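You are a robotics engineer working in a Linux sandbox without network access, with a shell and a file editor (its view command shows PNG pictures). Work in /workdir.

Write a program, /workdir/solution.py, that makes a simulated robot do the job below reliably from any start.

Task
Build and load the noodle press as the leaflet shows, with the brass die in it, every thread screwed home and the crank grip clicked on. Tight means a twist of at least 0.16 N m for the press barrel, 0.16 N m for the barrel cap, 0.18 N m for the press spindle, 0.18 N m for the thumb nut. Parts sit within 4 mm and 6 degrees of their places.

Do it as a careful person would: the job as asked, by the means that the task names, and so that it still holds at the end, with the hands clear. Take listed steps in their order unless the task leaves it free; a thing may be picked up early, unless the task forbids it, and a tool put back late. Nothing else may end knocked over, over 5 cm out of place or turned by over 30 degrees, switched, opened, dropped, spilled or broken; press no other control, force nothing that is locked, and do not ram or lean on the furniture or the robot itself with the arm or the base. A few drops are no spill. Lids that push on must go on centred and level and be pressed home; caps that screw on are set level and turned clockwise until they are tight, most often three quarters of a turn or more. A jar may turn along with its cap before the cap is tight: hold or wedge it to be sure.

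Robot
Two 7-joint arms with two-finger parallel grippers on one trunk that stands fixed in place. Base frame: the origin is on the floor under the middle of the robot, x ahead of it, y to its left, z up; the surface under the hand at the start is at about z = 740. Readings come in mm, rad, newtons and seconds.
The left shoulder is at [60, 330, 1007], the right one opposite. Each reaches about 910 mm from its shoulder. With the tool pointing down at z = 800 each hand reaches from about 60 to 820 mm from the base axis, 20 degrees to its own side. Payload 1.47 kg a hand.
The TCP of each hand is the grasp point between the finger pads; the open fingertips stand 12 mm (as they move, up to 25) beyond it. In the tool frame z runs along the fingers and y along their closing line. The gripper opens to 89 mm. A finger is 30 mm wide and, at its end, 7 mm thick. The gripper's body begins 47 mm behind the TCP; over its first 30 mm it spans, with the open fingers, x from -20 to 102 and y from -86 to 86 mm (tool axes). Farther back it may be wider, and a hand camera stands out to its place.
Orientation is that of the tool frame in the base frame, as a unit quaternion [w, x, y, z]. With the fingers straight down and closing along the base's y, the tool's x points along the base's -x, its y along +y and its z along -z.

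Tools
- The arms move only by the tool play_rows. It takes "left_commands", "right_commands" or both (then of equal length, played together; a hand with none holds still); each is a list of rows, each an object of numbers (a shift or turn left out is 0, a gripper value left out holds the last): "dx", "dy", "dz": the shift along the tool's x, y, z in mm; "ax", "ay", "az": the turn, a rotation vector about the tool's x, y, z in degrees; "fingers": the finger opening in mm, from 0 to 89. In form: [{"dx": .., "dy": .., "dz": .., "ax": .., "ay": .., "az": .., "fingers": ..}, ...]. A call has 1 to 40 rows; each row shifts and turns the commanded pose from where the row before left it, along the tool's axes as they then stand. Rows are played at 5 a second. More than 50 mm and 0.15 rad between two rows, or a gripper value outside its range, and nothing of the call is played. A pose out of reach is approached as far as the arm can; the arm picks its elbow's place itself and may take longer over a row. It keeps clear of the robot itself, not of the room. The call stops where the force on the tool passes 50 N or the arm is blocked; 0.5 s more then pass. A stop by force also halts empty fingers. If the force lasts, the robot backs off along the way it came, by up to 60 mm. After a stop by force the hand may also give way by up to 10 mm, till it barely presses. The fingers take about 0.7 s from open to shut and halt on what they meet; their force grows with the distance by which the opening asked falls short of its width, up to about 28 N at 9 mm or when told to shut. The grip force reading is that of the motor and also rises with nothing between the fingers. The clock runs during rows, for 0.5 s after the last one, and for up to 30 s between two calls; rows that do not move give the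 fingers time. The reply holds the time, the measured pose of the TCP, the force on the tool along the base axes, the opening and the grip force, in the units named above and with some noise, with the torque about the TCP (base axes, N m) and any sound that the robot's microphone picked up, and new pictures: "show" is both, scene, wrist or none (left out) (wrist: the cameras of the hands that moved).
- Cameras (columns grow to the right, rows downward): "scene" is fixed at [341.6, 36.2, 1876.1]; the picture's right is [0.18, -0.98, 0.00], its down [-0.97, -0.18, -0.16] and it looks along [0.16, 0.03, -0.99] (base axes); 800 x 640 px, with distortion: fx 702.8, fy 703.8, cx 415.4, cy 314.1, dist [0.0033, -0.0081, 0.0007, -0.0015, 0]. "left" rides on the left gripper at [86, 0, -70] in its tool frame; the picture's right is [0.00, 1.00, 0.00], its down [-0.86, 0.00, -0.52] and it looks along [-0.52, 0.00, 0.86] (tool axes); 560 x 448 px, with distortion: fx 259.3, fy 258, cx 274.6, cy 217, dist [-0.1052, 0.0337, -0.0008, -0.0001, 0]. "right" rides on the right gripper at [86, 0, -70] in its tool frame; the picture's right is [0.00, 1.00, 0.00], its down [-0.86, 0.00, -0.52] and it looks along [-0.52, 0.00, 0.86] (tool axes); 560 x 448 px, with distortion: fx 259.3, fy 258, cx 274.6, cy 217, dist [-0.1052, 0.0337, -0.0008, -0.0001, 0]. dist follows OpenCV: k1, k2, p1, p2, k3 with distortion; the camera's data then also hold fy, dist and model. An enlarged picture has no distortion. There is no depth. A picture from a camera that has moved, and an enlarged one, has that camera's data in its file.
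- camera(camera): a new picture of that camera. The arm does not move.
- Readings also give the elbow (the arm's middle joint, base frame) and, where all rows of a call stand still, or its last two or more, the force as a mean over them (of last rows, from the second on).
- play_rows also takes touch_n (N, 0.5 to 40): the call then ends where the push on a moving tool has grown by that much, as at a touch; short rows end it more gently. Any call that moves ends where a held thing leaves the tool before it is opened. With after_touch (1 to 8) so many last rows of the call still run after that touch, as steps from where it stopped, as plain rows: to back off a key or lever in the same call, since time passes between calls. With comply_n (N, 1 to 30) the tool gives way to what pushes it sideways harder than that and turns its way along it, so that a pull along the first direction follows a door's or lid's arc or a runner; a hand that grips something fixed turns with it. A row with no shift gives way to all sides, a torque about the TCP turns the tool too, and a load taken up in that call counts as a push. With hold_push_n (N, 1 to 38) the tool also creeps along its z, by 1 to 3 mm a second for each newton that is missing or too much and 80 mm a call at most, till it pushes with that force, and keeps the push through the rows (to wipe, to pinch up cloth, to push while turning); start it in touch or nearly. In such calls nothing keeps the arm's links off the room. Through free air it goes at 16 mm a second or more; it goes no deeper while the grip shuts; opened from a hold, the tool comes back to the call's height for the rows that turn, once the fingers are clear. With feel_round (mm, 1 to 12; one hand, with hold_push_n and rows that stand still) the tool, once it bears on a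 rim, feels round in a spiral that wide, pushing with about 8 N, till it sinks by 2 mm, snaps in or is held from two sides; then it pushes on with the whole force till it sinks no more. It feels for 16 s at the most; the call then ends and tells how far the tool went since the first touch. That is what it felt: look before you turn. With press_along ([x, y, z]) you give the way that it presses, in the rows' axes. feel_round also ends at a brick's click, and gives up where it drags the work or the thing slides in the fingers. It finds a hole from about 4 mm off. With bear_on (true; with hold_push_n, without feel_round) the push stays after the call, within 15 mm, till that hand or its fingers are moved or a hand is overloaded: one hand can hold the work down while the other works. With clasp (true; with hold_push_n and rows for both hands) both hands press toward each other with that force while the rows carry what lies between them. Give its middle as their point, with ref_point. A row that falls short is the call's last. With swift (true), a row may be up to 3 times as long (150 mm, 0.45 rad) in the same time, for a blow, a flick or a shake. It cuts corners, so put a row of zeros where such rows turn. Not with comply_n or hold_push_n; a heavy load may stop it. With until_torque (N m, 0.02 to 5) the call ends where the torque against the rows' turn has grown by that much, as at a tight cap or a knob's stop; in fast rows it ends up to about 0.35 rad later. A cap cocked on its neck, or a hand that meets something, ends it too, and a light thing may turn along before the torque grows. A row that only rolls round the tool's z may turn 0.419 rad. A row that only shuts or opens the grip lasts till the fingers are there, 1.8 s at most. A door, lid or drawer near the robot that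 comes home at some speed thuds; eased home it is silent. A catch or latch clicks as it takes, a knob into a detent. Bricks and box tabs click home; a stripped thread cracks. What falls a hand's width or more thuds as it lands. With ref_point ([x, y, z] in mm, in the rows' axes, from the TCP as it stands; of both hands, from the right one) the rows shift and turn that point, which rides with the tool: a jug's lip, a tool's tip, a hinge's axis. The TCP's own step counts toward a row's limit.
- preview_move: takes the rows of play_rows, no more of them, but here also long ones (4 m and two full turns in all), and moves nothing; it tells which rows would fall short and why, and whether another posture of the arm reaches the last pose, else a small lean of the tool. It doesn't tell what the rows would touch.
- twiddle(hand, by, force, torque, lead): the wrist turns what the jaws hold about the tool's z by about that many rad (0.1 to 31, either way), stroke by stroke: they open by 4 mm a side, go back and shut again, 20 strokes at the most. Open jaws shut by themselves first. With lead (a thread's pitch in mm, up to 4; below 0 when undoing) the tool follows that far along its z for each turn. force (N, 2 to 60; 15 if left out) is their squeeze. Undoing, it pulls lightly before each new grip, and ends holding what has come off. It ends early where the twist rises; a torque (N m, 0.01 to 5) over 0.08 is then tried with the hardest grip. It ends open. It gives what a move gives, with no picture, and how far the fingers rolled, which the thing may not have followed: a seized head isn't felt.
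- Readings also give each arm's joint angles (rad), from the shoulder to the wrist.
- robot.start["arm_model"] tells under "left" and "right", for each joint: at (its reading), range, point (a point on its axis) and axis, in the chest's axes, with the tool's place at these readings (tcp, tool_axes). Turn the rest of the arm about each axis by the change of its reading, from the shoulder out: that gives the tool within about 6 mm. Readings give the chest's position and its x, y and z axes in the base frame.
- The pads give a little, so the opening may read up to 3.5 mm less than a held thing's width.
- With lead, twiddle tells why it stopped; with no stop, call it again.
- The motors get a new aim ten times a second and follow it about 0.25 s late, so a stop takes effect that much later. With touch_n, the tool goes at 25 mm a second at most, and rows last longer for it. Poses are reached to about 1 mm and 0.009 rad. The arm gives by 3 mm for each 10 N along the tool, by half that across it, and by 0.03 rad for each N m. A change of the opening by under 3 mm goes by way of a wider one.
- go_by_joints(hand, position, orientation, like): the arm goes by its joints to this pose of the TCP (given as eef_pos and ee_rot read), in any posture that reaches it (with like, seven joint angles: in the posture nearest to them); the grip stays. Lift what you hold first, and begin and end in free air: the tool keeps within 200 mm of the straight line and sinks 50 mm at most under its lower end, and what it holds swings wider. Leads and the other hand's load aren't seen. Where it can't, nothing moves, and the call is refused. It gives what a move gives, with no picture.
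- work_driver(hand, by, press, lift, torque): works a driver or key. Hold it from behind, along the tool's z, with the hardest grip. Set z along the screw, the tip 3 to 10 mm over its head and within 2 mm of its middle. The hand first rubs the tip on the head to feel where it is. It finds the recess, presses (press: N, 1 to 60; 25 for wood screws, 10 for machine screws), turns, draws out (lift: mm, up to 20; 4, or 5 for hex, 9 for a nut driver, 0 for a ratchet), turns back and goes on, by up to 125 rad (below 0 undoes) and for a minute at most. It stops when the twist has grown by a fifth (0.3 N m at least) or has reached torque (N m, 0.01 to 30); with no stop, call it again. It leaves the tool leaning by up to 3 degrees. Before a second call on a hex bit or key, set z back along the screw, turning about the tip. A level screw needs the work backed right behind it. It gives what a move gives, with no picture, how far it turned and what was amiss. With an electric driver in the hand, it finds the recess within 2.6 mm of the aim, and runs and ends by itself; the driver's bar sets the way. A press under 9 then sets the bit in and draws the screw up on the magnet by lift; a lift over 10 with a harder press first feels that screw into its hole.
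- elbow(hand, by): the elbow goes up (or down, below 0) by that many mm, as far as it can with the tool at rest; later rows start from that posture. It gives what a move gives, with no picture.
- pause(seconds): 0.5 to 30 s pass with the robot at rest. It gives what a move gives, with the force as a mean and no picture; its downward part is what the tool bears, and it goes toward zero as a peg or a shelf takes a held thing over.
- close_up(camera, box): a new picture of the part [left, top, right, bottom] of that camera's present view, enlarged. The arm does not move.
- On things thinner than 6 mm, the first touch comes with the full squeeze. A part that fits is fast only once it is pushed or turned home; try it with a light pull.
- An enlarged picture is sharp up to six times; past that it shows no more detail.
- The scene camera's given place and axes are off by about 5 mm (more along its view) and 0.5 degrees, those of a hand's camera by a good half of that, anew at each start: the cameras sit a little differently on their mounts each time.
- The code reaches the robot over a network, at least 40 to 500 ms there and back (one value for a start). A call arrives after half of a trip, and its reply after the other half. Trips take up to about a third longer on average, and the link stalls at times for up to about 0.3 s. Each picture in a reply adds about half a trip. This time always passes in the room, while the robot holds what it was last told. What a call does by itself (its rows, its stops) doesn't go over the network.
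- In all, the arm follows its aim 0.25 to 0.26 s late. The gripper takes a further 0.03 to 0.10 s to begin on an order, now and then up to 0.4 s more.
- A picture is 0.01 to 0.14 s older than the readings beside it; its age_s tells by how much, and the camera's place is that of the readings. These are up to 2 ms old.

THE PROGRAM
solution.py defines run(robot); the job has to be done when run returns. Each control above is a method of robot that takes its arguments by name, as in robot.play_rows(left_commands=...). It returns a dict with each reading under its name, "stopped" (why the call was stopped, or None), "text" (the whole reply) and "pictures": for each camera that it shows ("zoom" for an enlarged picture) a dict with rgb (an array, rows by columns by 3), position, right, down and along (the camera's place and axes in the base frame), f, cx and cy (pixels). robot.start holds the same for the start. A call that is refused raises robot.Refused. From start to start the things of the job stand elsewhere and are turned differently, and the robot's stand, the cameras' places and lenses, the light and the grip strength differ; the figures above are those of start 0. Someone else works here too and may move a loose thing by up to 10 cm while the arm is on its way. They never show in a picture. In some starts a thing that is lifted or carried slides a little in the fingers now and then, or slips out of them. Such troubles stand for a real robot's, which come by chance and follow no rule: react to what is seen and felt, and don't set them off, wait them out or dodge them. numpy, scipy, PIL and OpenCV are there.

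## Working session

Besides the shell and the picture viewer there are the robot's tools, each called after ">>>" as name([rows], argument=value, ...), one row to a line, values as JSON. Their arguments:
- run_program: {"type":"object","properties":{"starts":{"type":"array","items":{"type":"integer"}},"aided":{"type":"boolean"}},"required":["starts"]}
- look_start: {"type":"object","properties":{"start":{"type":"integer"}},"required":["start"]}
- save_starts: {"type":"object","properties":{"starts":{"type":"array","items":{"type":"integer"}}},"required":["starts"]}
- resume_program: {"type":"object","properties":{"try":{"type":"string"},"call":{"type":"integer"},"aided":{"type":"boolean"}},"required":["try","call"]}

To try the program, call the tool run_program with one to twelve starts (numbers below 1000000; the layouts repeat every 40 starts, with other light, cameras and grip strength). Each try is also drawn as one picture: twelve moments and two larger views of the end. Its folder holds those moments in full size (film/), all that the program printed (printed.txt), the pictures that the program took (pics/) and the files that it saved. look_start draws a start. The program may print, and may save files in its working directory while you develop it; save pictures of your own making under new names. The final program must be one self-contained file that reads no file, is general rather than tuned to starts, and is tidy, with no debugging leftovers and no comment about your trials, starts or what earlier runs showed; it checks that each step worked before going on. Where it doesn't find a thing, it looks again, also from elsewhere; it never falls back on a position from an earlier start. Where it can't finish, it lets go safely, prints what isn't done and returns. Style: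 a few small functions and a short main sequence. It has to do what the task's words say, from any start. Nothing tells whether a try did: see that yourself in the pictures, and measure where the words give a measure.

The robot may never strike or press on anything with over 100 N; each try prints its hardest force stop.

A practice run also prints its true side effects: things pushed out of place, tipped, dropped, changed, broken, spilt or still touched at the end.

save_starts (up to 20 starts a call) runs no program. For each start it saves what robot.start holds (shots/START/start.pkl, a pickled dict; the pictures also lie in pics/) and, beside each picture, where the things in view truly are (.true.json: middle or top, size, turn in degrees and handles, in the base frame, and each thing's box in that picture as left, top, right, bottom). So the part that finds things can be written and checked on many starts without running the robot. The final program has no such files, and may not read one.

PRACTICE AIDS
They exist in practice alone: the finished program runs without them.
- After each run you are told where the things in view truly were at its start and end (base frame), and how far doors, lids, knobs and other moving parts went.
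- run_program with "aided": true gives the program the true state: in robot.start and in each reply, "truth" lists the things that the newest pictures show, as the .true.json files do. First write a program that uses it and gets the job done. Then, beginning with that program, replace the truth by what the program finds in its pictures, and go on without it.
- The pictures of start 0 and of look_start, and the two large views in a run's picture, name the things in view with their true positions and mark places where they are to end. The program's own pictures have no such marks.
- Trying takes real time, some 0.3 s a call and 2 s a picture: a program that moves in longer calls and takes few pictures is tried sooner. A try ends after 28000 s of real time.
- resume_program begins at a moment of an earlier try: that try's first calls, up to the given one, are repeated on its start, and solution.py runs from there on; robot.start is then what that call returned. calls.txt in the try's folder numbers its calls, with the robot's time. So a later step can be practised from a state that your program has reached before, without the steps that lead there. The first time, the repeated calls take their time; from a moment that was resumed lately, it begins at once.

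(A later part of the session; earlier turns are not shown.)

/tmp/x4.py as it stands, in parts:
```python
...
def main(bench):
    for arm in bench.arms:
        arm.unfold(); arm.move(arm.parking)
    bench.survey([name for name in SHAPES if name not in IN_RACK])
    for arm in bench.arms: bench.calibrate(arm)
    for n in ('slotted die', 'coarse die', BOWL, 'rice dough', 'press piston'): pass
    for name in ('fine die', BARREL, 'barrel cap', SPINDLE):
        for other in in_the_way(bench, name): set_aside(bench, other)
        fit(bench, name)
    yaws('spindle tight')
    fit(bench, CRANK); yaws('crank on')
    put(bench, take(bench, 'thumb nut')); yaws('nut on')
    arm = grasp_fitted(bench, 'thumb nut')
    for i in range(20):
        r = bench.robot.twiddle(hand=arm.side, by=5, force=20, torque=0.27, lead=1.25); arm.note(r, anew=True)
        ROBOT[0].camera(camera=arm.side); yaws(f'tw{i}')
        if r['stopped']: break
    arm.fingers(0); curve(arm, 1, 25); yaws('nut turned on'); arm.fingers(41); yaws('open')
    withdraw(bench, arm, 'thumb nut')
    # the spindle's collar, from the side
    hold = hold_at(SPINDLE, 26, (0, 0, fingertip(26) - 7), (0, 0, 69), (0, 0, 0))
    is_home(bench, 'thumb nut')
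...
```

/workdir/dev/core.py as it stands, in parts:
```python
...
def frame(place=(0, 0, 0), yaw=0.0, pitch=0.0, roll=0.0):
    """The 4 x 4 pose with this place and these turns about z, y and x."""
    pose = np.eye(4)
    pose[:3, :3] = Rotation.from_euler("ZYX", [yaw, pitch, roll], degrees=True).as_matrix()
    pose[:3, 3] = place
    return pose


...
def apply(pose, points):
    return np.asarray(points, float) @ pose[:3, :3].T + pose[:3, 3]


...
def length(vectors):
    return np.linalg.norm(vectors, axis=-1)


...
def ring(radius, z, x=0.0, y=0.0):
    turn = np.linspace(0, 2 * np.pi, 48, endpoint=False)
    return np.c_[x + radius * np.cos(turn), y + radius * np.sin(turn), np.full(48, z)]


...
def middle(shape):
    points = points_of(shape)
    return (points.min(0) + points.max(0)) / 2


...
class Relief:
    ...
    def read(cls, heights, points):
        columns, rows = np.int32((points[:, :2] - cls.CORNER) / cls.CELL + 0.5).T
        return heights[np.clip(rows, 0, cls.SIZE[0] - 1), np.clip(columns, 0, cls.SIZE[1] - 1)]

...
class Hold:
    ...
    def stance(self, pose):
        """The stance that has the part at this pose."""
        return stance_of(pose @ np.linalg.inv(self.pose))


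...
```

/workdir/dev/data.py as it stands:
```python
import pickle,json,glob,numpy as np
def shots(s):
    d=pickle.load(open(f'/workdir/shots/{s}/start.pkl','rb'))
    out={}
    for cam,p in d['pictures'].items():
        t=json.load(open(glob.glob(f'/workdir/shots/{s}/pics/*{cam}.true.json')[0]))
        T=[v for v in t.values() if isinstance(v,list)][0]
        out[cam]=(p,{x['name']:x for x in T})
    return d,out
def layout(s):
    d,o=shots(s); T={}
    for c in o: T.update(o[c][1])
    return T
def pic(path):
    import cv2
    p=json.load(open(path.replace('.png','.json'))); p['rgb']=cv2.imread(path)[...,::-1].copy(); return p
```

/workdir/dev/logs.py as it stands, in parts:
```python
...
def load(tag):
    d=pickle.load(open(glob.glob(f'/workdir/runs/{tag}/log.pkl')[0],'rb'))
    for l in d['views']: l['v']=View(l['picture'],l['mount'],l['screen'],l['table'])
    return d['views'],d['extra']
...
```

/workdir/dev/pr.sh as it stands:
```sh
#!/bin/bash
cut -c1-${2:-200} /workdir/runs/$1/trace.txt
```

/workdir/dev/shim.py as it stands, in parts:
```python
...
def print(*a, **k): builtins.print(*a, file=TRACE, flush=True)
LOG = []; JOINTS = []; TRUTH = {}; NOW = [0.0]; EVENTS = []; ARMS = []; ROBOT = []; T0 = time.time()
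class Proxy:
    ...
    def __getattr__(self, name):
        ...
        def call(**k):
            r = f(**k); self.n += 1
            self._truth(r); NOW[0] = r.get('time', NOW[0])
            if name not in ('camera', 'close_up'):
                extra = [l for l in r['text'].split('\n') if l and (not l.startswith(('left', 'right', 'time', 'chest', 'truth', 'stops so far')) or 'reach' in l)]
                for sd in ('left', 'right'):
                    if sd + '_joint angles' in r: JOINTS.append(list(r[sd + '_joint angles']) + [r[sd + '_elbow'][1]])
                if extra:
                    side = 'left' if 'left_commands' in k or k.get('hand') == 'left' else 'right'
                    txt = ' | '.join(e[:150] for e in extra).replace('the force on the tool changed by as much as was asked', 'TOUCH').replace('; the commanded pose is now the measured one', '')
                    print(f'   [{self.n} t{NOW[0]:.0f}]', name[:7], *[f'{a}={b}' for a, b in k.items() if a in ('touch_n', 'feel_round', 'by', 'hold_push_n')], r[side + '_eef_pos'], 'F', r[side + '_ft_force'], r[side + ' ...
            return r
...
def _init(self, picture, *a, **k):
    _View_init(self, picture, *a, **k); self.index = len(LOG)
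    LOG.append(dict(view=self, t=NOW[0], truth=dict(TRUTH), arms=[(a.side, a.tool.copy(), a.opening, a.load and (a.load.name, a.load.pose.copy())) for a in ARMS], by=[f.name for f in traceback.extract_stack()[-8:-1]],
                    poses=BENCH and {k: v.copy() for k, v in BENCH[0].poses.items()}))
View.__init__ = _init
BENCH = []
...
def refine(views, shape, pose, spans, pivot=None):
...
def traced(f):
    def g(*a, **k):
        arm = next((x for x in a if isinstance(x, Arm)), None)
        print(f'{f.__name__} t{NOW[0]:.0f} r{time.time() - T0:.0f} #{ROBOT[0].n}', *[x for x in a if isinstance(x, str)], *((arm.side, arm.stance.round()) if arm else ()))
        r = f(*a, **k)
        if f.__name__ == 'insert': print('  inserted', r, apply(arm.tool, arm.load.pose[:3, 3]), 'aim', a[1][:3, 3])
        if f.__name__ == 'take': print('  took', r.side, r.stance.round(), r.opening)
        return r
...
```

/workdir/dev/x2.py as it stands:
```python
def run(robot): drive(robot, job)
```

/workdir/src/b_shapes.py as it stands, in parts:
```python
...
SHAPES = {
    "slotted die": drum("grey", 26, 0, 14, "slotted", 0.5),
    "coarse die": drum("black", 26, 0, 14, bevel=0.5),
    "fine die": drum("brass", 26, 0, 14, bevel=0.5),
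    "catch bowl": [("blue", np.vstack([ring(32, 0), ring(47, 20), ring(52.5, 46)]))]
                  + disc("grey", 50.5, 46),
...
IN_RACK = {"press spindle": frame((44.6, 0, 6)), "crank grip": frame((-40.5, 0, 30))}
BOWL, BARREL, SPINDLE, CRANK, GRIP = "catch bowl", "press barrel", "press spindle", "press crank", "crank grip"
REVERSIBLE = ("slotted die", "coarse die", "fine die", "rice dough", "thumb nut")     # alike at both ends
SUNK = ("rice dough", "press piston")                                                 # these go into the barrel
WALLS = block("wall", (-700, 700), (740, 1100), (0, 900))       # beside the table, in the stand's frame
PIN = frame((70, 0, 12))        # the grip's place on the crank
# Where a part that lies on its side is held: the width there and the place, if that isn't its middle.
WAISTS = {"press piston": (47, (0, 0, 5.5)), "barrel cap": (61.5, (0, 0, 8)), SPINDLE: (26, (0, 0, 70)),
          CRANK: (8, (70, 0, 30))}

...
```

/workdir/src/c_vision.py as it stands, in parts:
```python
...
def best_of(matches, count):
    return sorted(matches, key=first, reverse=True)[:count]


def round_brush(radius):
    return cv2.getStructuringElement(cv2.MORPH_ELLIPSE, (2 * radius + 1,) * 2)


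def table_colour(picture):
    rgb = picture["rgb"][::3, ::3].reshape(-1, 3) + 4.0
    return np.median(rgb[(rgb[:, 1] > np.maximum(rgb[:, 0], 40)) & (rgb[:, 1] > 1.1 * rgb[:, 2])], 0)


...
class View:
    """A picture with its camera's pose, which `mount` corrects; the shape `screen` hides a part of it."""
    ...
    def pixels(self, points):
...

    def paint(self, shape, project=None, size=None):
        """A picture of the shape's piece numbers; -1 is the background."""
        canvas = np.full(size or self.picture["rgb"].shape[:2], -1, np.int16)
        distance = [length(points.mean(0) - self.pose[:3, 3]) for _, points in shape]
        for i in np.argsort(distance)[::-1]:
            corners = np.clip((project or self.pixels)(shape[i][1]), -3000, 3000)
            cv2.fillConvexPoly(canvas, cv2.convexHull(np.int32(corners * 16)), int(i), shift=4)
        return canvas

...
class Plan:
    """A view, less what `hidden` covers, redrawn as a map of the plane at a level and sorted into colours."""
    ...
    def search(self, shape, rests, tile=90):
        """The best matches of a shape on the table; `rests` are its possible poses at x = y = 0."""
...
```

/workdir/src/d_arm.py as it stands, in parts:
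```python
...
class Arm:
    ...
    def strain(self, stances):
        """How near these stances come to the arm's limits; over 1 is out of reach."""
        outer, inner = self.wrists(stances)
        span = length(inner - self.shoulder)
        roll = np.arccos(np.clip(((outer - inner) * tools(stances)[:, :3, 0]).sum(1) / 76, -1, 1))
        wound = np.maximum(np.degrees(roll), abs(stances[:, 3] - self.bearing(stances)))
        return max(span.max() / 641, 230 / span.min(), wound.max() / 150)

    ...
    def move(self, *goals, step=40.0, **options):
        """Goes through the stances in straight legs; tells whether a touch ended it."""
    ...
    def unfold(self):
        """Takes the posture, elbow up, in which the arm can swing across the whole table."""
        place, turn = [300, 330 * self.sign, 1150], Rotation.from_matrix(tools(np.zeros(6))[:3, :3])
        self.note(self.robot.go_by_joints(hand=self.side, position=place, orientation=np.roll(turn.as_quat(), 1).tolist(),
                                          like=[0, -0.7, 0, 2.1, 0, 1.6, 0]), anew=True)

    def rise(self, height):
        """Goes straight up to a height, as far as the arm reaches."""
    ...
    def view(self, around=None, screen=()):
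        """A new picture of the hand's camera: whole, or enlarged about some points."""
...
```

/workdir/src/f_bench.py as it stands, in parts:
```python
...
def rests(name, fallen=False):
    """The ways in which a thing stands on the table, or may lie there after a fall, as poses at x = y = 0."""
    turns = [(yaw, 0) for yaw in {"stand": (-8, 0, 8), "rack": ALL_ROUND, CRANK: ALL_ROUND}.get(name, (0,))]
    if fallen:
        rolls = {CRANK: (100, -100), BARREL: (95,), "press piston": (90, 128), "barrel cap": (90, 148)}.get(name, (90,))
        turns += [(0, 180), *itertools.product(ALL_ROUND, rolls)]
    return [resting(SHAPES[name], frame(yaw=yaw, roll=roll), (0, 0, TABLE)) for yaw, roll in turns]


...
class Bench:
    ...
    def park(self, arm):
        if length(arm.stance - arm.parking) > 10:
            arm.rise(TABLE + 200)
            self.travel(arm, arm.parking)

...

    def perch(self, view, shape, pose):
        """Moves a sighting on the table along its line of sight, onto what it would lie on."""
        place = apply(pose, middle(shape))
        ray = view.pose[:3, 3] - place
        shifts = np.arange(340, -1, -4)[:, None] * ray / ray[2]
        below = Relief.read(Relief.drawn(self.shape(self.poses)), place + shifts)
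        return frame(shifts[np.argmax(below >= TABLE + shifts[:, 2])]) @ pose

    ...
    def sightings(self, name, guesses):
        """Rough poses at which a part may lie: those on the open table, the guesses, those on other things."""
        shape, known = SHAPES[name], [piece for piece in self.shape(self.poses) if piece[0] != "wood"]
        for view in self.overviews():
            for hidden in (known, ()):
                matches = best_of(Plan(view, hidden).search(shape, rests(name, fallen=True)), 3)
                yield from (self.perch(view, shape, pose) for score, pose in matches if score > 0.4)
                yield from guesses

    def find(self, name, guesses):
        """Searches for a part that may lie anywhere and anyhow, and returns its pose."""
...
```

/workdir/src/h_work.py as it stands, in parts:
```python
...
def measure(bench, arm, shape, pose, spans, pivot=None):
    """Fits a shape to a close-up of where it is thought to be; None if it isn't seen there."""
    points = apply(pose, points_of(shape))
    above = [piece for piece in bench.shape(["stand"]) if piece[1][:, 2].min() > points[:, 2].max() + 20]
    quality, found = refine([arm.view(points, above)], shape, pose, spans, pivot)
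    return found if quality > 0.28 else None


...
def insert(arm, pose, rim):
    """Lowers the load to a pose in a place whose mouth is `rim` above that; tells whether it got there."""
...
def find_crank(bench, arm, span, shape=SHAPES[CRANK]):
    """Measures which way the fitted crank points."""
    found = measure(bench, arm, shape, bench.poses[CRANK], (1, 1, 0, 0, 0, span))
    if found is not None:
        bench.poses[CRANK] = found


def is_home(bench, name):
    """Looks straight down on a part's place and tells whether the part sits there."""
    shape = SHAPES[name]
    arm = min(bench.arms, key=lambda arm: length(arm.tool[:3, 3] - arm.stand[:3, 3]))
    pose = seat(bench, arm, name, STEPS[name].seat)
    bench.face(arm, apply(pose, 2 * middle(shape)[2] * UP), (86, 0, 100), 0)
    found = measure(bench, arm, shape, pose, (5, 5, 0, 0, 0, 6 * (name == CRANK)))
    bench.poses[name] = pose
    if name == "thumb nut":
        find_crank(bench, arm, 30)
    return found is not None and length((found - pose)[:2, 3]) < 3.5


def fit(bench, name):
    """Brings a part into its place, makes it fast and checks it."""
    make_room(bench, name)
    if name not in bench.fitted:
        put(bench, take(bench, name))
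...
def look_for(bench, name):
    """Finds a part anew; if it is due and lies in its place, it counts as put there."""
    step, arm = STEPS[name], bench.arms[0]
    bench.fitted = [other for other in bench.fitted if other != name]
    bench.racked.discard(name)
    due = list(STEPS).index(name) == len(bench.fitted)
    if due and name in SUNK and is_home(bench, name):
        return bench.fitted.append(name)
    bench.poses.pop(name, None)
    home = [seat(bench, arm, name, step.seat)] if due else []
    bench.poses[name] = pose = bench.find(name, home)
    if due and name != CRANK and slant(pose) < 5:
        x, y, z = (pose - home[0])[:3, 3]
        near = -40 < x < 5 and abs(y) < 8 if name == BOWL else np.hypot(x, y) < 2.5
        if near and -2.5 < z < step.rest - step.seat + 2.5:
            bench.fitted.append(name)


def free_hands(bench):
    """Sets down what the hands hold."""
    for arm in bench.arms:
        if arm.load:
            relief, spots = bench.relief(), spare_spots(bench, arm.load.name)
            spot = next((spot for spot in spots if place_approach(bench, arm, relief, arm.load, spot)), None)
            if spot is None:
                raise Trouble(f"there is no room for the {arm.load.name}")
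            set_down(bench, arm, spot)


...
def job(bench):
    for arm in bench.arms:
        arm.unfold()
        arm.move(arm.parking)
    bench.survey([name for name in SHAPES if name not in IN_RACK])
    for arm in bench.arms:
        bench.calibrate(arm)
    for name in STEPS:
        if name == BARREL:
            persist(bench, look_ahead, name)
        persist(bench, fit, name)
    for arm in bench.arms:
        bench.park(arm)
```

```bash
cd /workdir; python - <<'E'
import re
def sub(f,a,b,n=1):
    s=open(f).read(); assert a in s,(f,a); open(f,'w').write(s.replace(a,b,n))
sub('src/d_arm.py','''        return max(span.max() / 641, 230 / span.min(), wound.max() / 150)''','''        column = np.maximum(stances[:, :3] - self.shoulder, (-np.inf, -np.inf, 0))
        return max(span.max() / 641, 230 / span.min(), 210 / length(column).min(), wound.max() / 150)''')
sub('src/b_shapes.py','''BOWL, BARREL, SPINDLE, CRANK, GRIP = "catch bowl", "press barrel", "press spindle", "press crank", "crank grip"
REVERSIBLE = ("slotted die", "coarse die", "fine die", "rice dough", "thumb nut")     # alike at both ends
SUNK = ("rice dough", "press piston")                                                 # these go into the barrel
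''','''BOWL, BARREL, DOUGH, PISTON = "catch bowl", "press barrel", "rice dough", "press piston"
CAP, SPINDLE, CRANK, NUT, GRIP = "barrel cap", "press spindle", "press crank", "thumb nut", "crank grip"
REVERSIBLE = ("slotted die", "coarse die", "fine die", DOUGH, NUT)      # alike at both ends
''')
sub('src/b_shapes.py','''{"press piston": (47, (0, 0, 5.5)), "barrel cap": (61.5, (0, 0, 8)), SPINDLE: (26, (0, 0, 70)),
          CRANK: (8, (70, 0, 30))}''','''{PISTON: (47, (0, 0, 5.5)), CAP: (61.5, (0, 0, 8)), SPINDLE: (26, (0, 0, 70)), CRANK: (8, (70, 0, 30))}''')
sub('src/f_bench.py','"press piston": (90, 128), "barrel cap": (90, 148)','PISTON: (90, 128), CAP: (90, 148)')
sub('src/h_work.py','name in SUNK and','name in (DOUGH, PISTON) and')
sub('src/h_work.py','''    found = measure(bench, arm, shape, pose, (5, 5, 0, 0, 0, 6 * (name == CRANK)))
    bench.poses[name] = pose
    if name == "thumb nut":
        find_crank(bench, arm, 30)
''','''    bench.poses[name] = pose
    if name == DOUGH:       # in the barrel's shade it has no colour, but it hides the brass die
        shape, die = [("shade", points) for _, points in shape], apply(pose, ring(10, 0))
        _, green, blue = arm.view(die).colour_at(die)
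        if blue < 0.5 * green:
            return False
    found = measure(bench, arm, shape, pose, (5, 5, 0, 0, 0, 6 * (name == CRANK)))
    if name == NUT:
        find_crank(bench, arm, 30)
''')
sub('src/c_vision.py','''    def paint(self, shape''','''    def colour_at(self, points):
        return np.median(cv2.remap(self.picture["rgb"], np.float32(self.pixels(points))[None], None, 0)[0], 0)

    def paint(self, shape''')
sub('src/f_bench.py','''            for hidden in (known, ()):
                matches = best_of(Plan(view, hidden).search(shape, rests(name, fallen=True)), 3)
                yield from (self.perch(view, shape, pose) for score, pose in matches if score > 0.4)
                yield from guesses
''','''            for hidden in (known, ()):
                matches = best_of(Plan(view, hidden).search(shape, rests(name, fallen=True)), 8)
                yield from [self.perch(view, shape, pose) for score, pose in matches
                            if score > 0.45 and self.is_open(apply(pose, middle(shape)))][:4]
                yield from guesses
''')
sub('src/f_bench.py','''    def perch(self''','''    def is_open(self, place):
        """Whether a place is on the table, and not where the leaflet or the starch is."""
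        x, y, _ = place - self.poses["stand"][:3, 3]
        cell = (place[:2] - Plan.AREA[0]) / Plan.CELL
        return x > -305 and y > -620 and not map_coordinates(self.tall, cell[::-1, None], order=0, cval=1)[0]

    def perch(self''')
sub('src/h_work.py','''    free_hands(bench)
    if bench.busy not in bench.fitted:
        bench.poses.pop(bench.busy, None)
        bench.racked.discard(bench.busy)
''','''    free_hands(bench)
    for arm in bench.arms:
        bench.park(arm)
        arm.unfold()
    if bench.busy not in bench.fitted:
        bench.poses.pop(bench.busy, None)
        bench.racked.discard(bench.busy)
''')
sub('src/d_arm.py','''        """Takes the posture, elbow up, in which the arm can swing across the whole table."""''','''        """Parks in the posture, elbow up, in which the arm can swing across the whole table."""''')
sub('src/d_arm.py','''like=[0, -0.7, 0, 2.1, 0, 1.6, 0]), anew=True)
''','''like=[0, -0.7, 0, 2.1, 0, 1.6, 0]), anew=True)
        self.move(self.parking)
''')
sub('src/h_work.py','''        arm.unfold()
        arm.move(arm.parking)
''','''        arm.unfold()
''')
# shim
sub('dev/shim.py',"poses=BENCH and {k: v.copy() for k, v in BENCH[0].poses.items()}))","poses={k: v.copy() for k, v in BENCH[0].poses.items()} if BENCH else {}))")
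sub('dev/shim.py',"            r = f(**k); self.n += 1\n","""            if time.time() - T0 > LIMIT[0] and not (name == 'camera' and k.get('camera') == 'scene'): raise RuntimeError('dev time limit')
            r = f(**k); self.n += 1
""")
sub('dev/shim.py',"LOG = []; JOINTS = []","LIMIT = [2700]; LASTJ = {}; import os; print(os.getcwd())\nLOG = []; JOINTS = []")
sub('dev/shim.py',"JOINTS.append(list(r[sd + '_joint angles']) + [r[sd + '_elbow'][1]])","JOINTS.append(list(r[sd + '_joint angles']) + [r[sd + '_elbow'][1]]); LASTJ[sd] = np.array(r[sd + '_joint angles'])")
sub('dev/shim.py',"print('  took', r.side, r.stance.round(), r.opening)","print('  took', r.side, r.stance.round(), r.opening, 'J', LASTJ[r.side])")
sub('dev/shim.py',"'aim', a[1][:3, 3])","'aim', a[1][:3, 3], 'J', LASTJ[arm.side])")
sub('/tmp/x4.py',"arm.unfold(); arm.move(arm.parking)","arm.unfold()")
E
bash dev/build.sh; cat > /tmp/t2.py <<'E'
import sys; sys.path.insert(0,'/workdir/dev')
from logs import *
from data import *
tab=table_colour(pic('/workdir/runs/026_start42/pics/000_left.png'))
for f,st in (('288',(564.5,99.1)),('334',(563.7,99.9)),('341',(564.5,99.1))):
    p=pic(f'/workdir/runs/026_start42/pics/{f}_zoom.png'); v=View(p,table=tab)
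    pose=frame((*st,859)); sh=[("shade",q) for _,q in SHAPES[DOUGH]]
    q,P=refine([v],sh,pose,(5,5,0,0,0,0)); print(f,q,P[:3,3],v.colour_at(apply(pose,ring(10,0))))
# table edges in the stand's frame
for s in range(0,20):
    try: d,o=shots(s)
    except Exception as e: continue
    L=layout(s)
    if 'dough saucer' not in L: continue
    st=np.array(L['dough saucer']['centre'][:2])+(25,230)
    pl=Plan(View(o['scene'][0])); t=cv2.morphologyEx(pl.layers['table'],cv2.MORPH_OPEN,round_brush(6))
    xs=np.flatnonzero(t.sum(0)>60); ys=np.flatnonzero(t.sum(1)>60)
    print(s,st,(xs[[0,-1]]*1.5+180-st[0]),(ys[[0,-1]]*1.5-690-st[1]))
E
OMP_NUM_THREADS=1 python /tmp/t2.py
```

```text
288 0.33506817753554674 [554.51 100.08 859.  ] [130.  97.   5.]
334 0.5708560098865424 [563.76 101.91 859.  ] [53.5 48.  35. ]
341 0.5190072871809354 [567.32 100.58 859.  ] [39. 34. 21.]
0 [515.  50.] [-326.   533.5] [-603.5  635.5]
1 [515. -50.] [-335.   518.5] [-634.   618.5]
2 [565. 100.] [-329.5  513.5] [-631.   588.5]
3 [ 515. -100.] [-335.   518.5] [-590.   632.5]
4 [515.  50.] [-335.   512.5] [-624.5  626.5]
5 [515. -50.] [-332.   518.5] [-616.   624.5]
6 [ 515. -100.] [-330.5  526. ] [-590.  622.]
8 [515. -50.] [-335.  514.] [-626.5  621.5]
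9 [515.   0.] [-324.5  541. ] [-514.5  624. ]
10 [515. -50.] [-335.  520.] [-620.5  623. ]
11 [565.   0.] [-328.   513.5] [-627.  621.]
12 [565.   0.] [-343.  512.] [-616.5  612. ]
13 [515. -50.] [-330.5  526. ] [-626.5  618.5]
14 [515. -50.] [-327.5  527.5] [-613.   630.5]
15 [565.   0.] [-343.   513.5] [-637.5  621. ]
16 [515.   0.] [-326.  535.] [-615.   619.5]
18 [565. -50.] [-319.   513.5] [-631.  629.]
19 [ 565. -100.] [-323.5  513.5] [-590.  613.]
```

```bash
cd /workdir; python - <<'E'
def sub(f,a,b,n=1):
    s=open(f).read(); assert a in s,(f,a); open(f,'w').write(s.replace(a,b,n))
sub('src/h_work.py','blue < 0.5 * green','blue < 0.3 * green')
sub('src/h_work.py','length((found - pose)[:2, 3]) < 3.5','length((found - pose)[:2, 3]) < (6 if name == DOUGH else 3.5)')
sub('src/f_bench.py','x > -305 and y > -620','x > -305 and abs(y) < 605')
E
bash dev/build.sh dev/shim.py dev/x2.py; cd dev; python - <<'E'
from logs import *
import glob
for f in sorted(glob.glob('/workdir/runs/02[0-4]*/log.pkl')):
    try: d=pickle.load(open(f,'rb'))
    except Exception as e: continue
    T=d['views'][-1]['truth']
    if 'catch bowl' in T and 'dough saucer' in T:
        print(f.split('/')[-2],np.array(T['catch bowl']['centre'])-np.array(T['dough saucer']['centre'])-(25,230,0))
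E
```

```text
022_start1 [ 0.  2. 36.]
022_start10 [ 2.  0. 36.]
022_start2 [ 2.  0. 36.]
022_start5 [  2. 228.  16.]
022_start6 [-162.   95.   16.]
022_start7 [ 2. -1. 36.]
022_start8 [-115.  194.   16.]
022_start9 [ 0. -1. 36.]
```

>>> run_program(starts=[50,1,46,12], aided=true)

```text
start 50: the program ran to its end; ended at 225 s after 102 calls; force stops 0; side effects: np coarse is still touched; picture: runs/027_start50/film.png
truly, at the start (base frame, mm): catch bowl middle [384.0, 182.0, 763.0], turned -116.0 degrees; fine die middle [783.0, -38.0, 747.0], turned 104.0 degrees; slotted die middle [364.0, 326.0, 747.0], turned 47.0 degrees; coarse die middle [718.0, 278.0, 747.0], turned 37.0 degrees; rice dough middle [395.0, -60.0, 769.0], turned 166.0 degrees; press piston middle [623.0, -443.0, 755.0], turned 131.0 degrees; press crank middle [757.0, -310.0, 759.0], turned 97.0 degrees; press barrel middle [570.0, 393.0, 792.0], turned -164.0 degrees; barrel cap middle [512.0, -515.0, 754.0], turned 57.0 degrees; press spindle middle [651.0, -150.0, 799.0], turned -97.0 degrees; thumb nut middle [702.0, 74.0, 747.0], turned 22.0 degrees; crank grip middle [640.0, -234.0, 791.0], turned -97.0 degrees; dough saucer middle [490.0, -280.0, 747.0], turned -90.0 degrees
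truly, at the end (base frame, mm): catch bowl middle [384.0, 182.0, 763.0], turned -116.0 degrees; fine die middle [783.0, -38.0, 747.0], turned 104.0 degrees; slotted die middle [514.0, 64.0, 762.0], turned 107.0 degrees; coarse die middle [441.0, -111.0, 876.0], turned 52.0 degrees; rice dough middle [395.0, -60.0, 769.0], turned 166.0 degrees; press piston middle [623.0, -443.0, 755.0], turned 131.0 degrees; press crank middle [757.0, -310.0, 759.0], turned 97.0 degrees; press barrel middle [570.0, 393.0, 792.0], turned -164.0 degrees; barrel cap middle [512.0, -515.0, 754.0], turned 57.0 degrees; press spindle middle [651.0, -150.0, 799.0], turned -97.0 degrees; thumb nut middle [702.0, 74.0, 747.0], turned 22.0 degrees; crank grip middle [640.0, -234.0, 791.0], turned -97.0 degrees; dough saucer middle [490.0, -280.0, 747.0], turned -90.0 degrees; spindle rack middle [645.0, -195.0, 761.0], turned -97.0 degrees
Trouble('the left arm was stopped: out of reach') t225 r472 events 6 BAD die[-73  54 114]t1 bowl[-130  232  -20]t0 die[ 269   12 -105]t0 (11) crank yaw 97.0

start 1: the program ran to its end; ended at 1665 s after 671 calls; force stops 0; side effects: none; picture: runs/027_start1/film.png
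truly, at the start (base frame, mm): catch bowl middle [371.0, 175.0, 763.0], turned -103.0 degrees; fine die middle [653.0, 138.0, 747.0], turned -89.0 degrees; slotted die middle [549.0, 338.0, 747.0], turned -172.0 degrees; coarse die middle [619.0, 251.0, 747.0], turned 90.0 degrees; rice dough middle [377.0, -244.0, 769.0], turned 168.0 degrees; press piston middle [803.0, -287.0, 755.0], turned 12.0 degrees; press crank middle [643.0, -295.0, 759.0], turned 87.0 degrees; press barrel middle [377.0, -43.0, 792.0], turned 158.0 degrees; barrel cap middle [375.0, -374.0, 754.0], turned -113.0 degrees; press spindle middle [661.0, -65.0, 799.0], turned -101.0 degrees; thumb nut middle [733.0, -177.0, 747.0], turned 70.0 degrees; crank grip middle [644.0, -148.0, 791.0], turned -101.0 degrees; dough saucer middle [490.0, -280.0, 747.0], turned -90.0 degrees; spindle rack middle [652.0, -109.0, 761.0], turned -101.0 degrees
truly, at the end (base frame, mm): catch bowl middle [515.0, -51.0, 783.0], turned -168.0 degrees; slotted die middle [515.0, 65.0, 762.0], turned -97.0 degrees; coarse die middle [516.0, -164.0, 762.0], turned -30.0 degrees; press crank middle [512.0, -84.0, 1047.0], turned -95.0 degrees; press barrel middle [515.0, -50.0, 898.0], turned -21.0 degrees; barrel cap middle [515.0, -50.0, 953.0], turned -60.0 degrees; press spindle middle [515.0, -50.0, 1001.0], turned -140.0 degrees; thumb nut middle [515.0, -50.0, 1048.0], turned 64.0 degrees; crank grip middle [509.0, -120.0, 1061.0], turned -149.0 degrees
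ran t1664 r2631 events 4 BAD grip[-6  1  0]t0 (1) crank yaw -95.0

start 46: the program ran to its end; ended at 1404 s after 598 calls; force stops 0; side effects: none; picture: runs/027_start46/film.png
truly, at the start (base frame, mm): catch bowl middle [353.0, -5.0, 763.0], turned -77.0 degrees; fine die middle [443.0, 244.0, 747.0], turned 149.0 degrees; slotted die middle [617.0, 225.0, 747.0], turned 73.0 degrees; coarse die middle [645.0, 114.0, 747.0], turned -126.0 degrees; rice dough middle [306.0, -166.0, 769.0], turned 113.0 degrees; press piston middle [638.0, -400.0, 755.0], turned -3.0 degrees; press crank middle [532.0, -476.0, 759.0], turned 92.0 degrees; press barrel middle [665.0, -143.0, 792.0], turned -14.0 degrees; barrel cap middle [785.0, -121.0, 754.0], turned -104.0 degrees; press spindle middle [620.0, -240.0, 799.0], turned -66.0 degrees; thumb nut middle [819.0, -284.0, 747.0], turned 18.0 degrees; crank grip middle [655.0, -318.0, 791.0], turned -66.0 degrees; dough saucer middle [490.0, -330.0, 747.0], turned -90.0 degrees; spindle rack middle [638.0, -281.0, 761.0], turned -66.0 degrees
truly, at the end (base frame, mm): catch bowl middle [516.0, -100.0, 783.0], turned -111.0 degrees; slotted die middle [515.0, 15.0, 762.0], turned 173.0 degrees; coarse die middle [515.0, -216.0, 762.0], turned -81.0 degrees; rice dough middle [515.0, -100.0, 888.0], turned 125.0 degrees; press crank middle [516.0, -134.0, 1047.0], turned -89.0 degrees; press barrel middle [515.0, -100.0, 898.0], turned -176.0 degrees; barrel cap middle [515.0, -100.0, 953.0], turned -108.0 degrees; press spindle middle [515.0, -100.0, 1001.0], turned -95.0 degrees; thumb nut middle [515.0, -100.0, 1048.0], turned 29.0 degrees; crank grip middle [517.0, -170.0, 1061.0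], turned -46.0 degrees
ran t1404 r2140 events 1 GOOD crank yaw -89.0

start 12: the program ran to its end; ended at 935 s after 485 calls; force stops 0; side effects: np crank is still touched; picture: runs/027_start12/film.png
truly, at the start (base frame, mm): catch bowl middle [559.0, 209.0, 763.0], turned 177.0 degrees; fine die middle [720.0, 385.0, 747.0], turned -46.0 degrees; slotted die middle [694.0, 52.0, 747.0], turned -60.0 degrees; coarse die middle [586.0, 345.0, 747.0], turned 58.0 degrees; rice dough middle [352.0, -43.0, 769.0], turned -8.0 degrees; press piston middle [781.0, -204.0, 755.0], turned 123.0 degrees; press crank middle [796.0, -302.0, 759.0], turned 154.0 degrees; press barrel middle [812.0, 10.0, 792.0], turned 90.0 degrees; barrel cap middle [457.0, 41.0, 754.0], turned 48.0 degrees; press spindle middle [690.0, -48.0, 799.0], turned -84.0 degrees; thumb nut middle [694.0, -216.0, 747.0], turned -169.0 degrees; crank grip middle [699.0, -132.0, 791.0], turned -84.0 degrees; dough saucer middle [540.0, -230.0, 747.0], turned -90.0 degrees
truly, at the end (base frame, mm): catch bowl middle [565.0, -3.0, 783.0], turned 164.0 degrees; slotted die middle [564.0, 116.0, 762.0], turned 0.0 degrees; coarse die middle [564.0, -114.0, 762.0], turned -62.0 degrees; press piston middle [565.0, 0.0, 932.0], turned 138.0 degrees; press crank middle [565.0, -36.0, 1102.0], turned -90.0 degrees; press barrel middle [565.0, 0.0, 898.0], turned -89.0 degrees; barrel cap middle [565.0, 0.0, 953.0], turned -82.0 degrees; press spindle middle [565.0, 0.0, 1001.0], turned -112.0 degrees; thumb nut middle [694.0, -216.0, 747.0], turned -169.0 degrees; crank grip middle [699.0, -132.0, 791.0], turned -84.0 degrees; spindle rack middle [695.0, -92.0, 761.0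], turned -84.0 degrees; dough saucer middle [540.0, -230.0, 747.0], turned -90.0 degrees
Trouble('there is no room for the press crank') t932 r1596 events 6 BAD crank[ 0 -1 55]t7 nut[ 129 -215 -301]t0 grip[ 134  -61 -270]t0 (3) crank yaw -90.0
```

```bash
cd /workdir; bash dev/pr.sh 027_start50 260 | grep -v '^  File\|^    [a-z~^]\|^     *[~^]'; echo; bash dev/pr.sh 027_start12 230 | grep -v '^  File\|^    [a-z~^]\|^     *[~^]' | tail -48
```

```text
/workdir/runs/027_start50
calibrated left [514.9 -50.  760. ] saucer says [515. -50.] offset [ 1.3 -2.1  0. ]
calibrated right [514.1 -50.2 760. ] saucer says [515. -50.] offset [ 0.5 -2.3  0. ]
take t108 r250 #38 slotted die
 see#14 t140 take slotted die q0.49 mid[364.8 325.2 747. ] yaw0 change[ 0.1 -1. ] T[364, 326, 747] yaw47 tilt0 z[740, 754]
  took left [366. 325. 799.  -0. -15.   0.] 52.0 J [ 1.6 -1.  -1.5  2.5 -1.   1.4  0.8]
 see#15 t155 check_load slotted die q0.45 mid[515.5  64.7 893.1] yaw60 change[0.2] T[515, 64, 893] yaw107 tilt0 z[886, 900]
insert t155 r328 #59 left [516.  67. 916.  60. -15.   0.]
  inserted True [514.8  64.6 755.6] aim [515.1  65.  755.5] J [ 2.6 -0.9 -2.   2.  -0.7  0.9  1.9]
 see#16 t178 is_home slotted die q0.60 mid[514.   63.6 762. ] yaw-0 change[-1.1 -1.4] T[514, 64, 762] yaw107 tilt0 z[755, 769]
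take t178 r377 #72 coarse die
 see#18 t192 take coarse die q0.45 mid[718.7 278.2 747. ] yaw0 change[3.9 3.1] T[718, 278, 747] yaw37 tilt0 z[740, 754]
  took left [717. 278. 799.  -0.  15.   0.] 51.3 J [ 2.4 -1.1 -2.   1.6 -1.3  1.   0.7]
   [90 t210] play_ro [476.0, -67.5, 936.8] F [0.0, -0.3, -0.7] 51.3 left hand out of reach, approached as far as the arm can: row 15 (row 15: joint 1 at its end (1 is at the shoulder); short by 30.0 mm and 0.07 rad)
!! the left arm was stopped: out of reach
Trying again, because the left arm was stopped: out of reach.
recover t212 r442 #91
set_down t212 r442 #91 left [476. -68. 937.  44.  14.   0.]
   [92 t213] play_ro [463.2, -83.0, 923.7] F [-0.3, 0.2, 0.0] 51.3 left hand out of reach, approached as far as the arm can: row 2 (row 2: joint 1 at its end (1 is at the shoulder); short by 11.0 mm and 0.07 rad)
!! the left arm was stopped: out of reach
Trying again, because the left arm was stopped: out of reach.
recover t214 r448 #93
set_down t214 r448 #93 left [463. -83. 924.  34.  15.  -1.]
   [94 t216] play_ro [455.8, -92.9, 915.3] F [0.0, -0.1, -0.2] 51.3 left hand out of reach, approached as far as the arm can: row 2 (row 2: joint 1 at its end (1 is at the shoulder); short by 18.0 mm and 0.122 rad)
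!! the left arm was stopped: out of reach
Trying again, because the left arm was stopped: out of reach.
recover t217 r453 #95
set_down t217 r453 #95 left [456. -93. 915.  27.  15.  -0.]
   [96 t218] play_ro [451.4, -98.7, 910.8] F [0.7, 0.4, -0.5] 51.3 left hand out of reach, approached as far as the arm can: row 1 (row 1: joint 1 at its end (1 is at the shoulder); short by 9.0 mm and 0.052 rad)
!! the left arm was stopped: out of reach
Trying again, because the left arm was stopped: out of reach.
recover t220 r458 #97
set_down t220 r458 #97 left [452. -98. 911.  24.  14.  -1.]
   [98 t221] play_ro [442.4, -108.6, 901.0] F [0.5, 0.7, -0.4] 51.3 left hand out of reach, approached as far as the arm can: row 2 (row 2: joint 1 at its end (1 is at the shoulder); short by 19.0 mm and 0.122 rad)
!! the left arm was stopped: out of reach
Trying again, because the left arm was stopped: out of reach.
recover t222 r463 #99
set_down t222 r463 #99 left [ 442. -108.  901.   17.   14.   -1.]
   [100 t224] play_ro [440.9, -111.2, 899.1] F [0.2, 0.0, 0.1] 51.3 left hand out of reach, approached as far as the arm can: row 1 (row 1: joint 1 at its end (1 is at the shoulder); short by 14.0 mm and 0.087 rad)
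!! the left arm was stopped: out of reach
Traceback (most recent call last):
<run_path>.Trouble: the left arm was stopped: out of reach

JOINTS [  -2.7   -1.2   -2.     1.2   -1.4    0.9   -2.4 -463.4] [  3.1   1.2   2.7   2.5   0.1   2.1   2.4 584.9]
END Trouble('the left arm was stopped: out of reach') t225 r472 events 6 BAD die[-73  54 114]t1 bowl[-130  232  -20]t0 die[ 269   12 -105]t0 (11) crank yaw 97.0

   [407 t743] play_ro touch_n=4 [564.6, -0.1, 1048.4] F [-1.2, -0.9, 0.0] 25.4 stopped in row 11 (right hand): TOUCH; the commanded pose now lies on the row's line, as far along as 
  inserted True [564.4  -0.7 960. ] aim [564.9  -0.7 960. ] J [-1.9 -0.8  1.9  1.1  0.7  1.7 -0.3]
screw t744 r1212 #409 press spindle
   [411 t807] twiddle by=30.0 [565.4, -0.2, 1036.0] F [-0.2, 0.4, -0.5] 38.4 fingers rolled: 18.85 | strokes: 7
   [412 t828] twiddle by=15.42433388230814 [565.8, -0.2, 1035.8] F [0.0, 0.0, -0.2] 38.4 fingers rolled: 0.367 | strokes: 2 | stopped: the twist at the wrist rose to the torque asked for
 see#49 t834 is_home press spindle q0.72 mid[ 565.5   -0.7 1001.2] yaw0 change[0.7 0. ] T[565, 0, 1001] yaw-112 tilt0 z[948, 1055]
take t834 r1358 #417 press crank
 see#51 t844 take press crank q0.56 mid[ 796.  -303.4  759.5] yaw154 change[-0.4  0.9  0.8] T[796, -302, 759] yaw154 tilt0 z[740, 779]
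  took right [ 821. -316.  827.  -26.   30.    0.] 22.4 J [-2.4 -1.3  1.9  1.2  1.2  0.8  0.1]
 see#52 t867 check_load press crank q0.55 mid[ 565.4  -34.8 1105.5] yaw-90 change[ 4.5 -7.2] T[565, -35, 1105] yaw-91 tilt0 z[1086, 1125]
insert t867 r1413 #443 right [ 565.   -6. 1117.   90.   30.    0.]
   [451 t876] play_ro touch_n=4 [565.2, -4.2, 1084.5] F [-0.4, 4.2, -2.2] 22.4 stopped in row 6 (right hand): TOUCH; the commanded pose now lies on the row's line, as far along as t
   [453 t882] play_ro hold_push_n=8 feel_round=4 [565.1, -2.0, 1059.8] F [-0.8, 0.7, 0.1] 22.2 the right tool went since the first touch: [1.0, 2.2, -11.3] | stopped in row 3 (right hand): it sank and bears again, or is held from 
   [455 t884] play_ro touch_n=4 [565.4, -2.0, 1059.8] F [-0.1, 0.0, 0.7] 22.2 stopped in row 4 (right hand): TOUCH; the commanded pose now lies on the row's line, as far along as t
  inserted False [ 565.3    1.7 1032. ] aim [ 564.9   -0.7 1028. ] J [-1.9 -0.5  2.1  1.4  0.8  1.4 -1.5]
 see#53 t888 check_load press crank q0.51 mid[ 564.4  -34.4 1107.7] yaw-90 change[1.5 1.3] T[564, -36, 1102] yaw-90 tilt6 z[1078, 1126]
insert t888 r1472 #459 right [ 565.   -6. 1117.   90.   30.    0.]
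   [462 t895] play_ro touch_n=4 [564.8, -3.8, 1068.8] F [0.2, 1.2, 0.6] 22.2 stopped in row 21 (right hand): TOUCH; the commanded pose now lies on the row's line, as far along as 
   [464 t898] play_ro hold_push_n=8 feel_round=4 [564.9, -3.0, 1059.1] F [0.3, -0.1, 0.3] 22.2 the right tool went since the first touch: [0.3, 0.4, -9.0] | stopped in row 3 (right hand): it sank and bears again, or is held from t
   [466 t901] play_ro touch_n=4 [565.0, -3.0, 1059.1] F [-0.3, -0.4, 0.7] 22.2 stopped in row 4 (right hand): TOUCH; the commanded pose now lies on the row's line, as far along as t
  inserted False [ 565.     1.8 1031.5] aim [ 564.9   -0.7 1028. ] J [-1.9 -0.5  2.   1.5  0.9  1.4 -1.5]
 see#54 t904 check_load press crank q0.54 mid[ 564.8  -34.4 1105.7] yaw-90 change[0.4 0.3] T[565, -36, 1102] yaw-90 tilt7 z[1077, 1126]
insert t904 r1515 #470 right [ 565.   -6. 1117.   90.   30.    0.]
   [478 t917] play_ro touch_n=4 [564.8, -3.0, 1068.1] F [1.3, -0.4, 0.6] 22.2 stopped in row 22 (right hand): TOUCH; the commanded pose now lies on the row's line, as far along as 
   [480 t927] play_ro hold_push_n=8 feel_round=4 [566.0, -2.9, 1059.0] F [0.0, 1.2, 1.4] 22.2 the right tool went since the first touch: [1.2, 0.3, 0.0] | stopped in row 3 (right hand): it sank and bears again, or is held from two
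   [482 t929] play_ro touch_n=4 [566.1, -2.7, 1059.0] F [-0.8, 0.7, 0.1] 22.2 stopped in row 4 (right hand): TOUCH; the commanded pose now lies on the row's line, as far along as t
  inserted False [ 565.5    1.8 1031.3] aim [ 564.9   -0.7 1028. ] J [-1.9 -0.5  2.   1.4  0.9  1.5 -1.5]
!! the press crank does not go in
Trying again, because the press crank does not go in.
recover t932 r1587 #484
!! there is no room for the press crank
Trying again, because there is no room for the press crank.
recover t932 r1587 #484
!! there is no room for the press crank
Trying again, because there is no room for the press crank.
recover t932 r1588 #484
!! there is no room for the press crank
Trying again, because there is no room for the press crank.
recover t932 r1589 #484
!! there is no room for the press crank
Trying again, because there is no room for the press crank.
recover t932 r1589 #484
!! there is no room for the press crank
Traceback (most recent call last):
<run_path>.Trouble: there is no room for the press crank

JOINTS [  -2.7   -1.5   -1.9    0.7   -1.6    0.1   -2.5 -471.8] [  3.1   1.2   2.7   2.4   1.2   2.3   2.7 568.5]
END Trouble('there is no room for the press crank') t932 r1596 events 6 BAD crank[ 0 -1 55]t7 nut[ 129 -215 -301]t0 grip[ 134  -61 -270]t0 (3) crank yaw -90.0
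```

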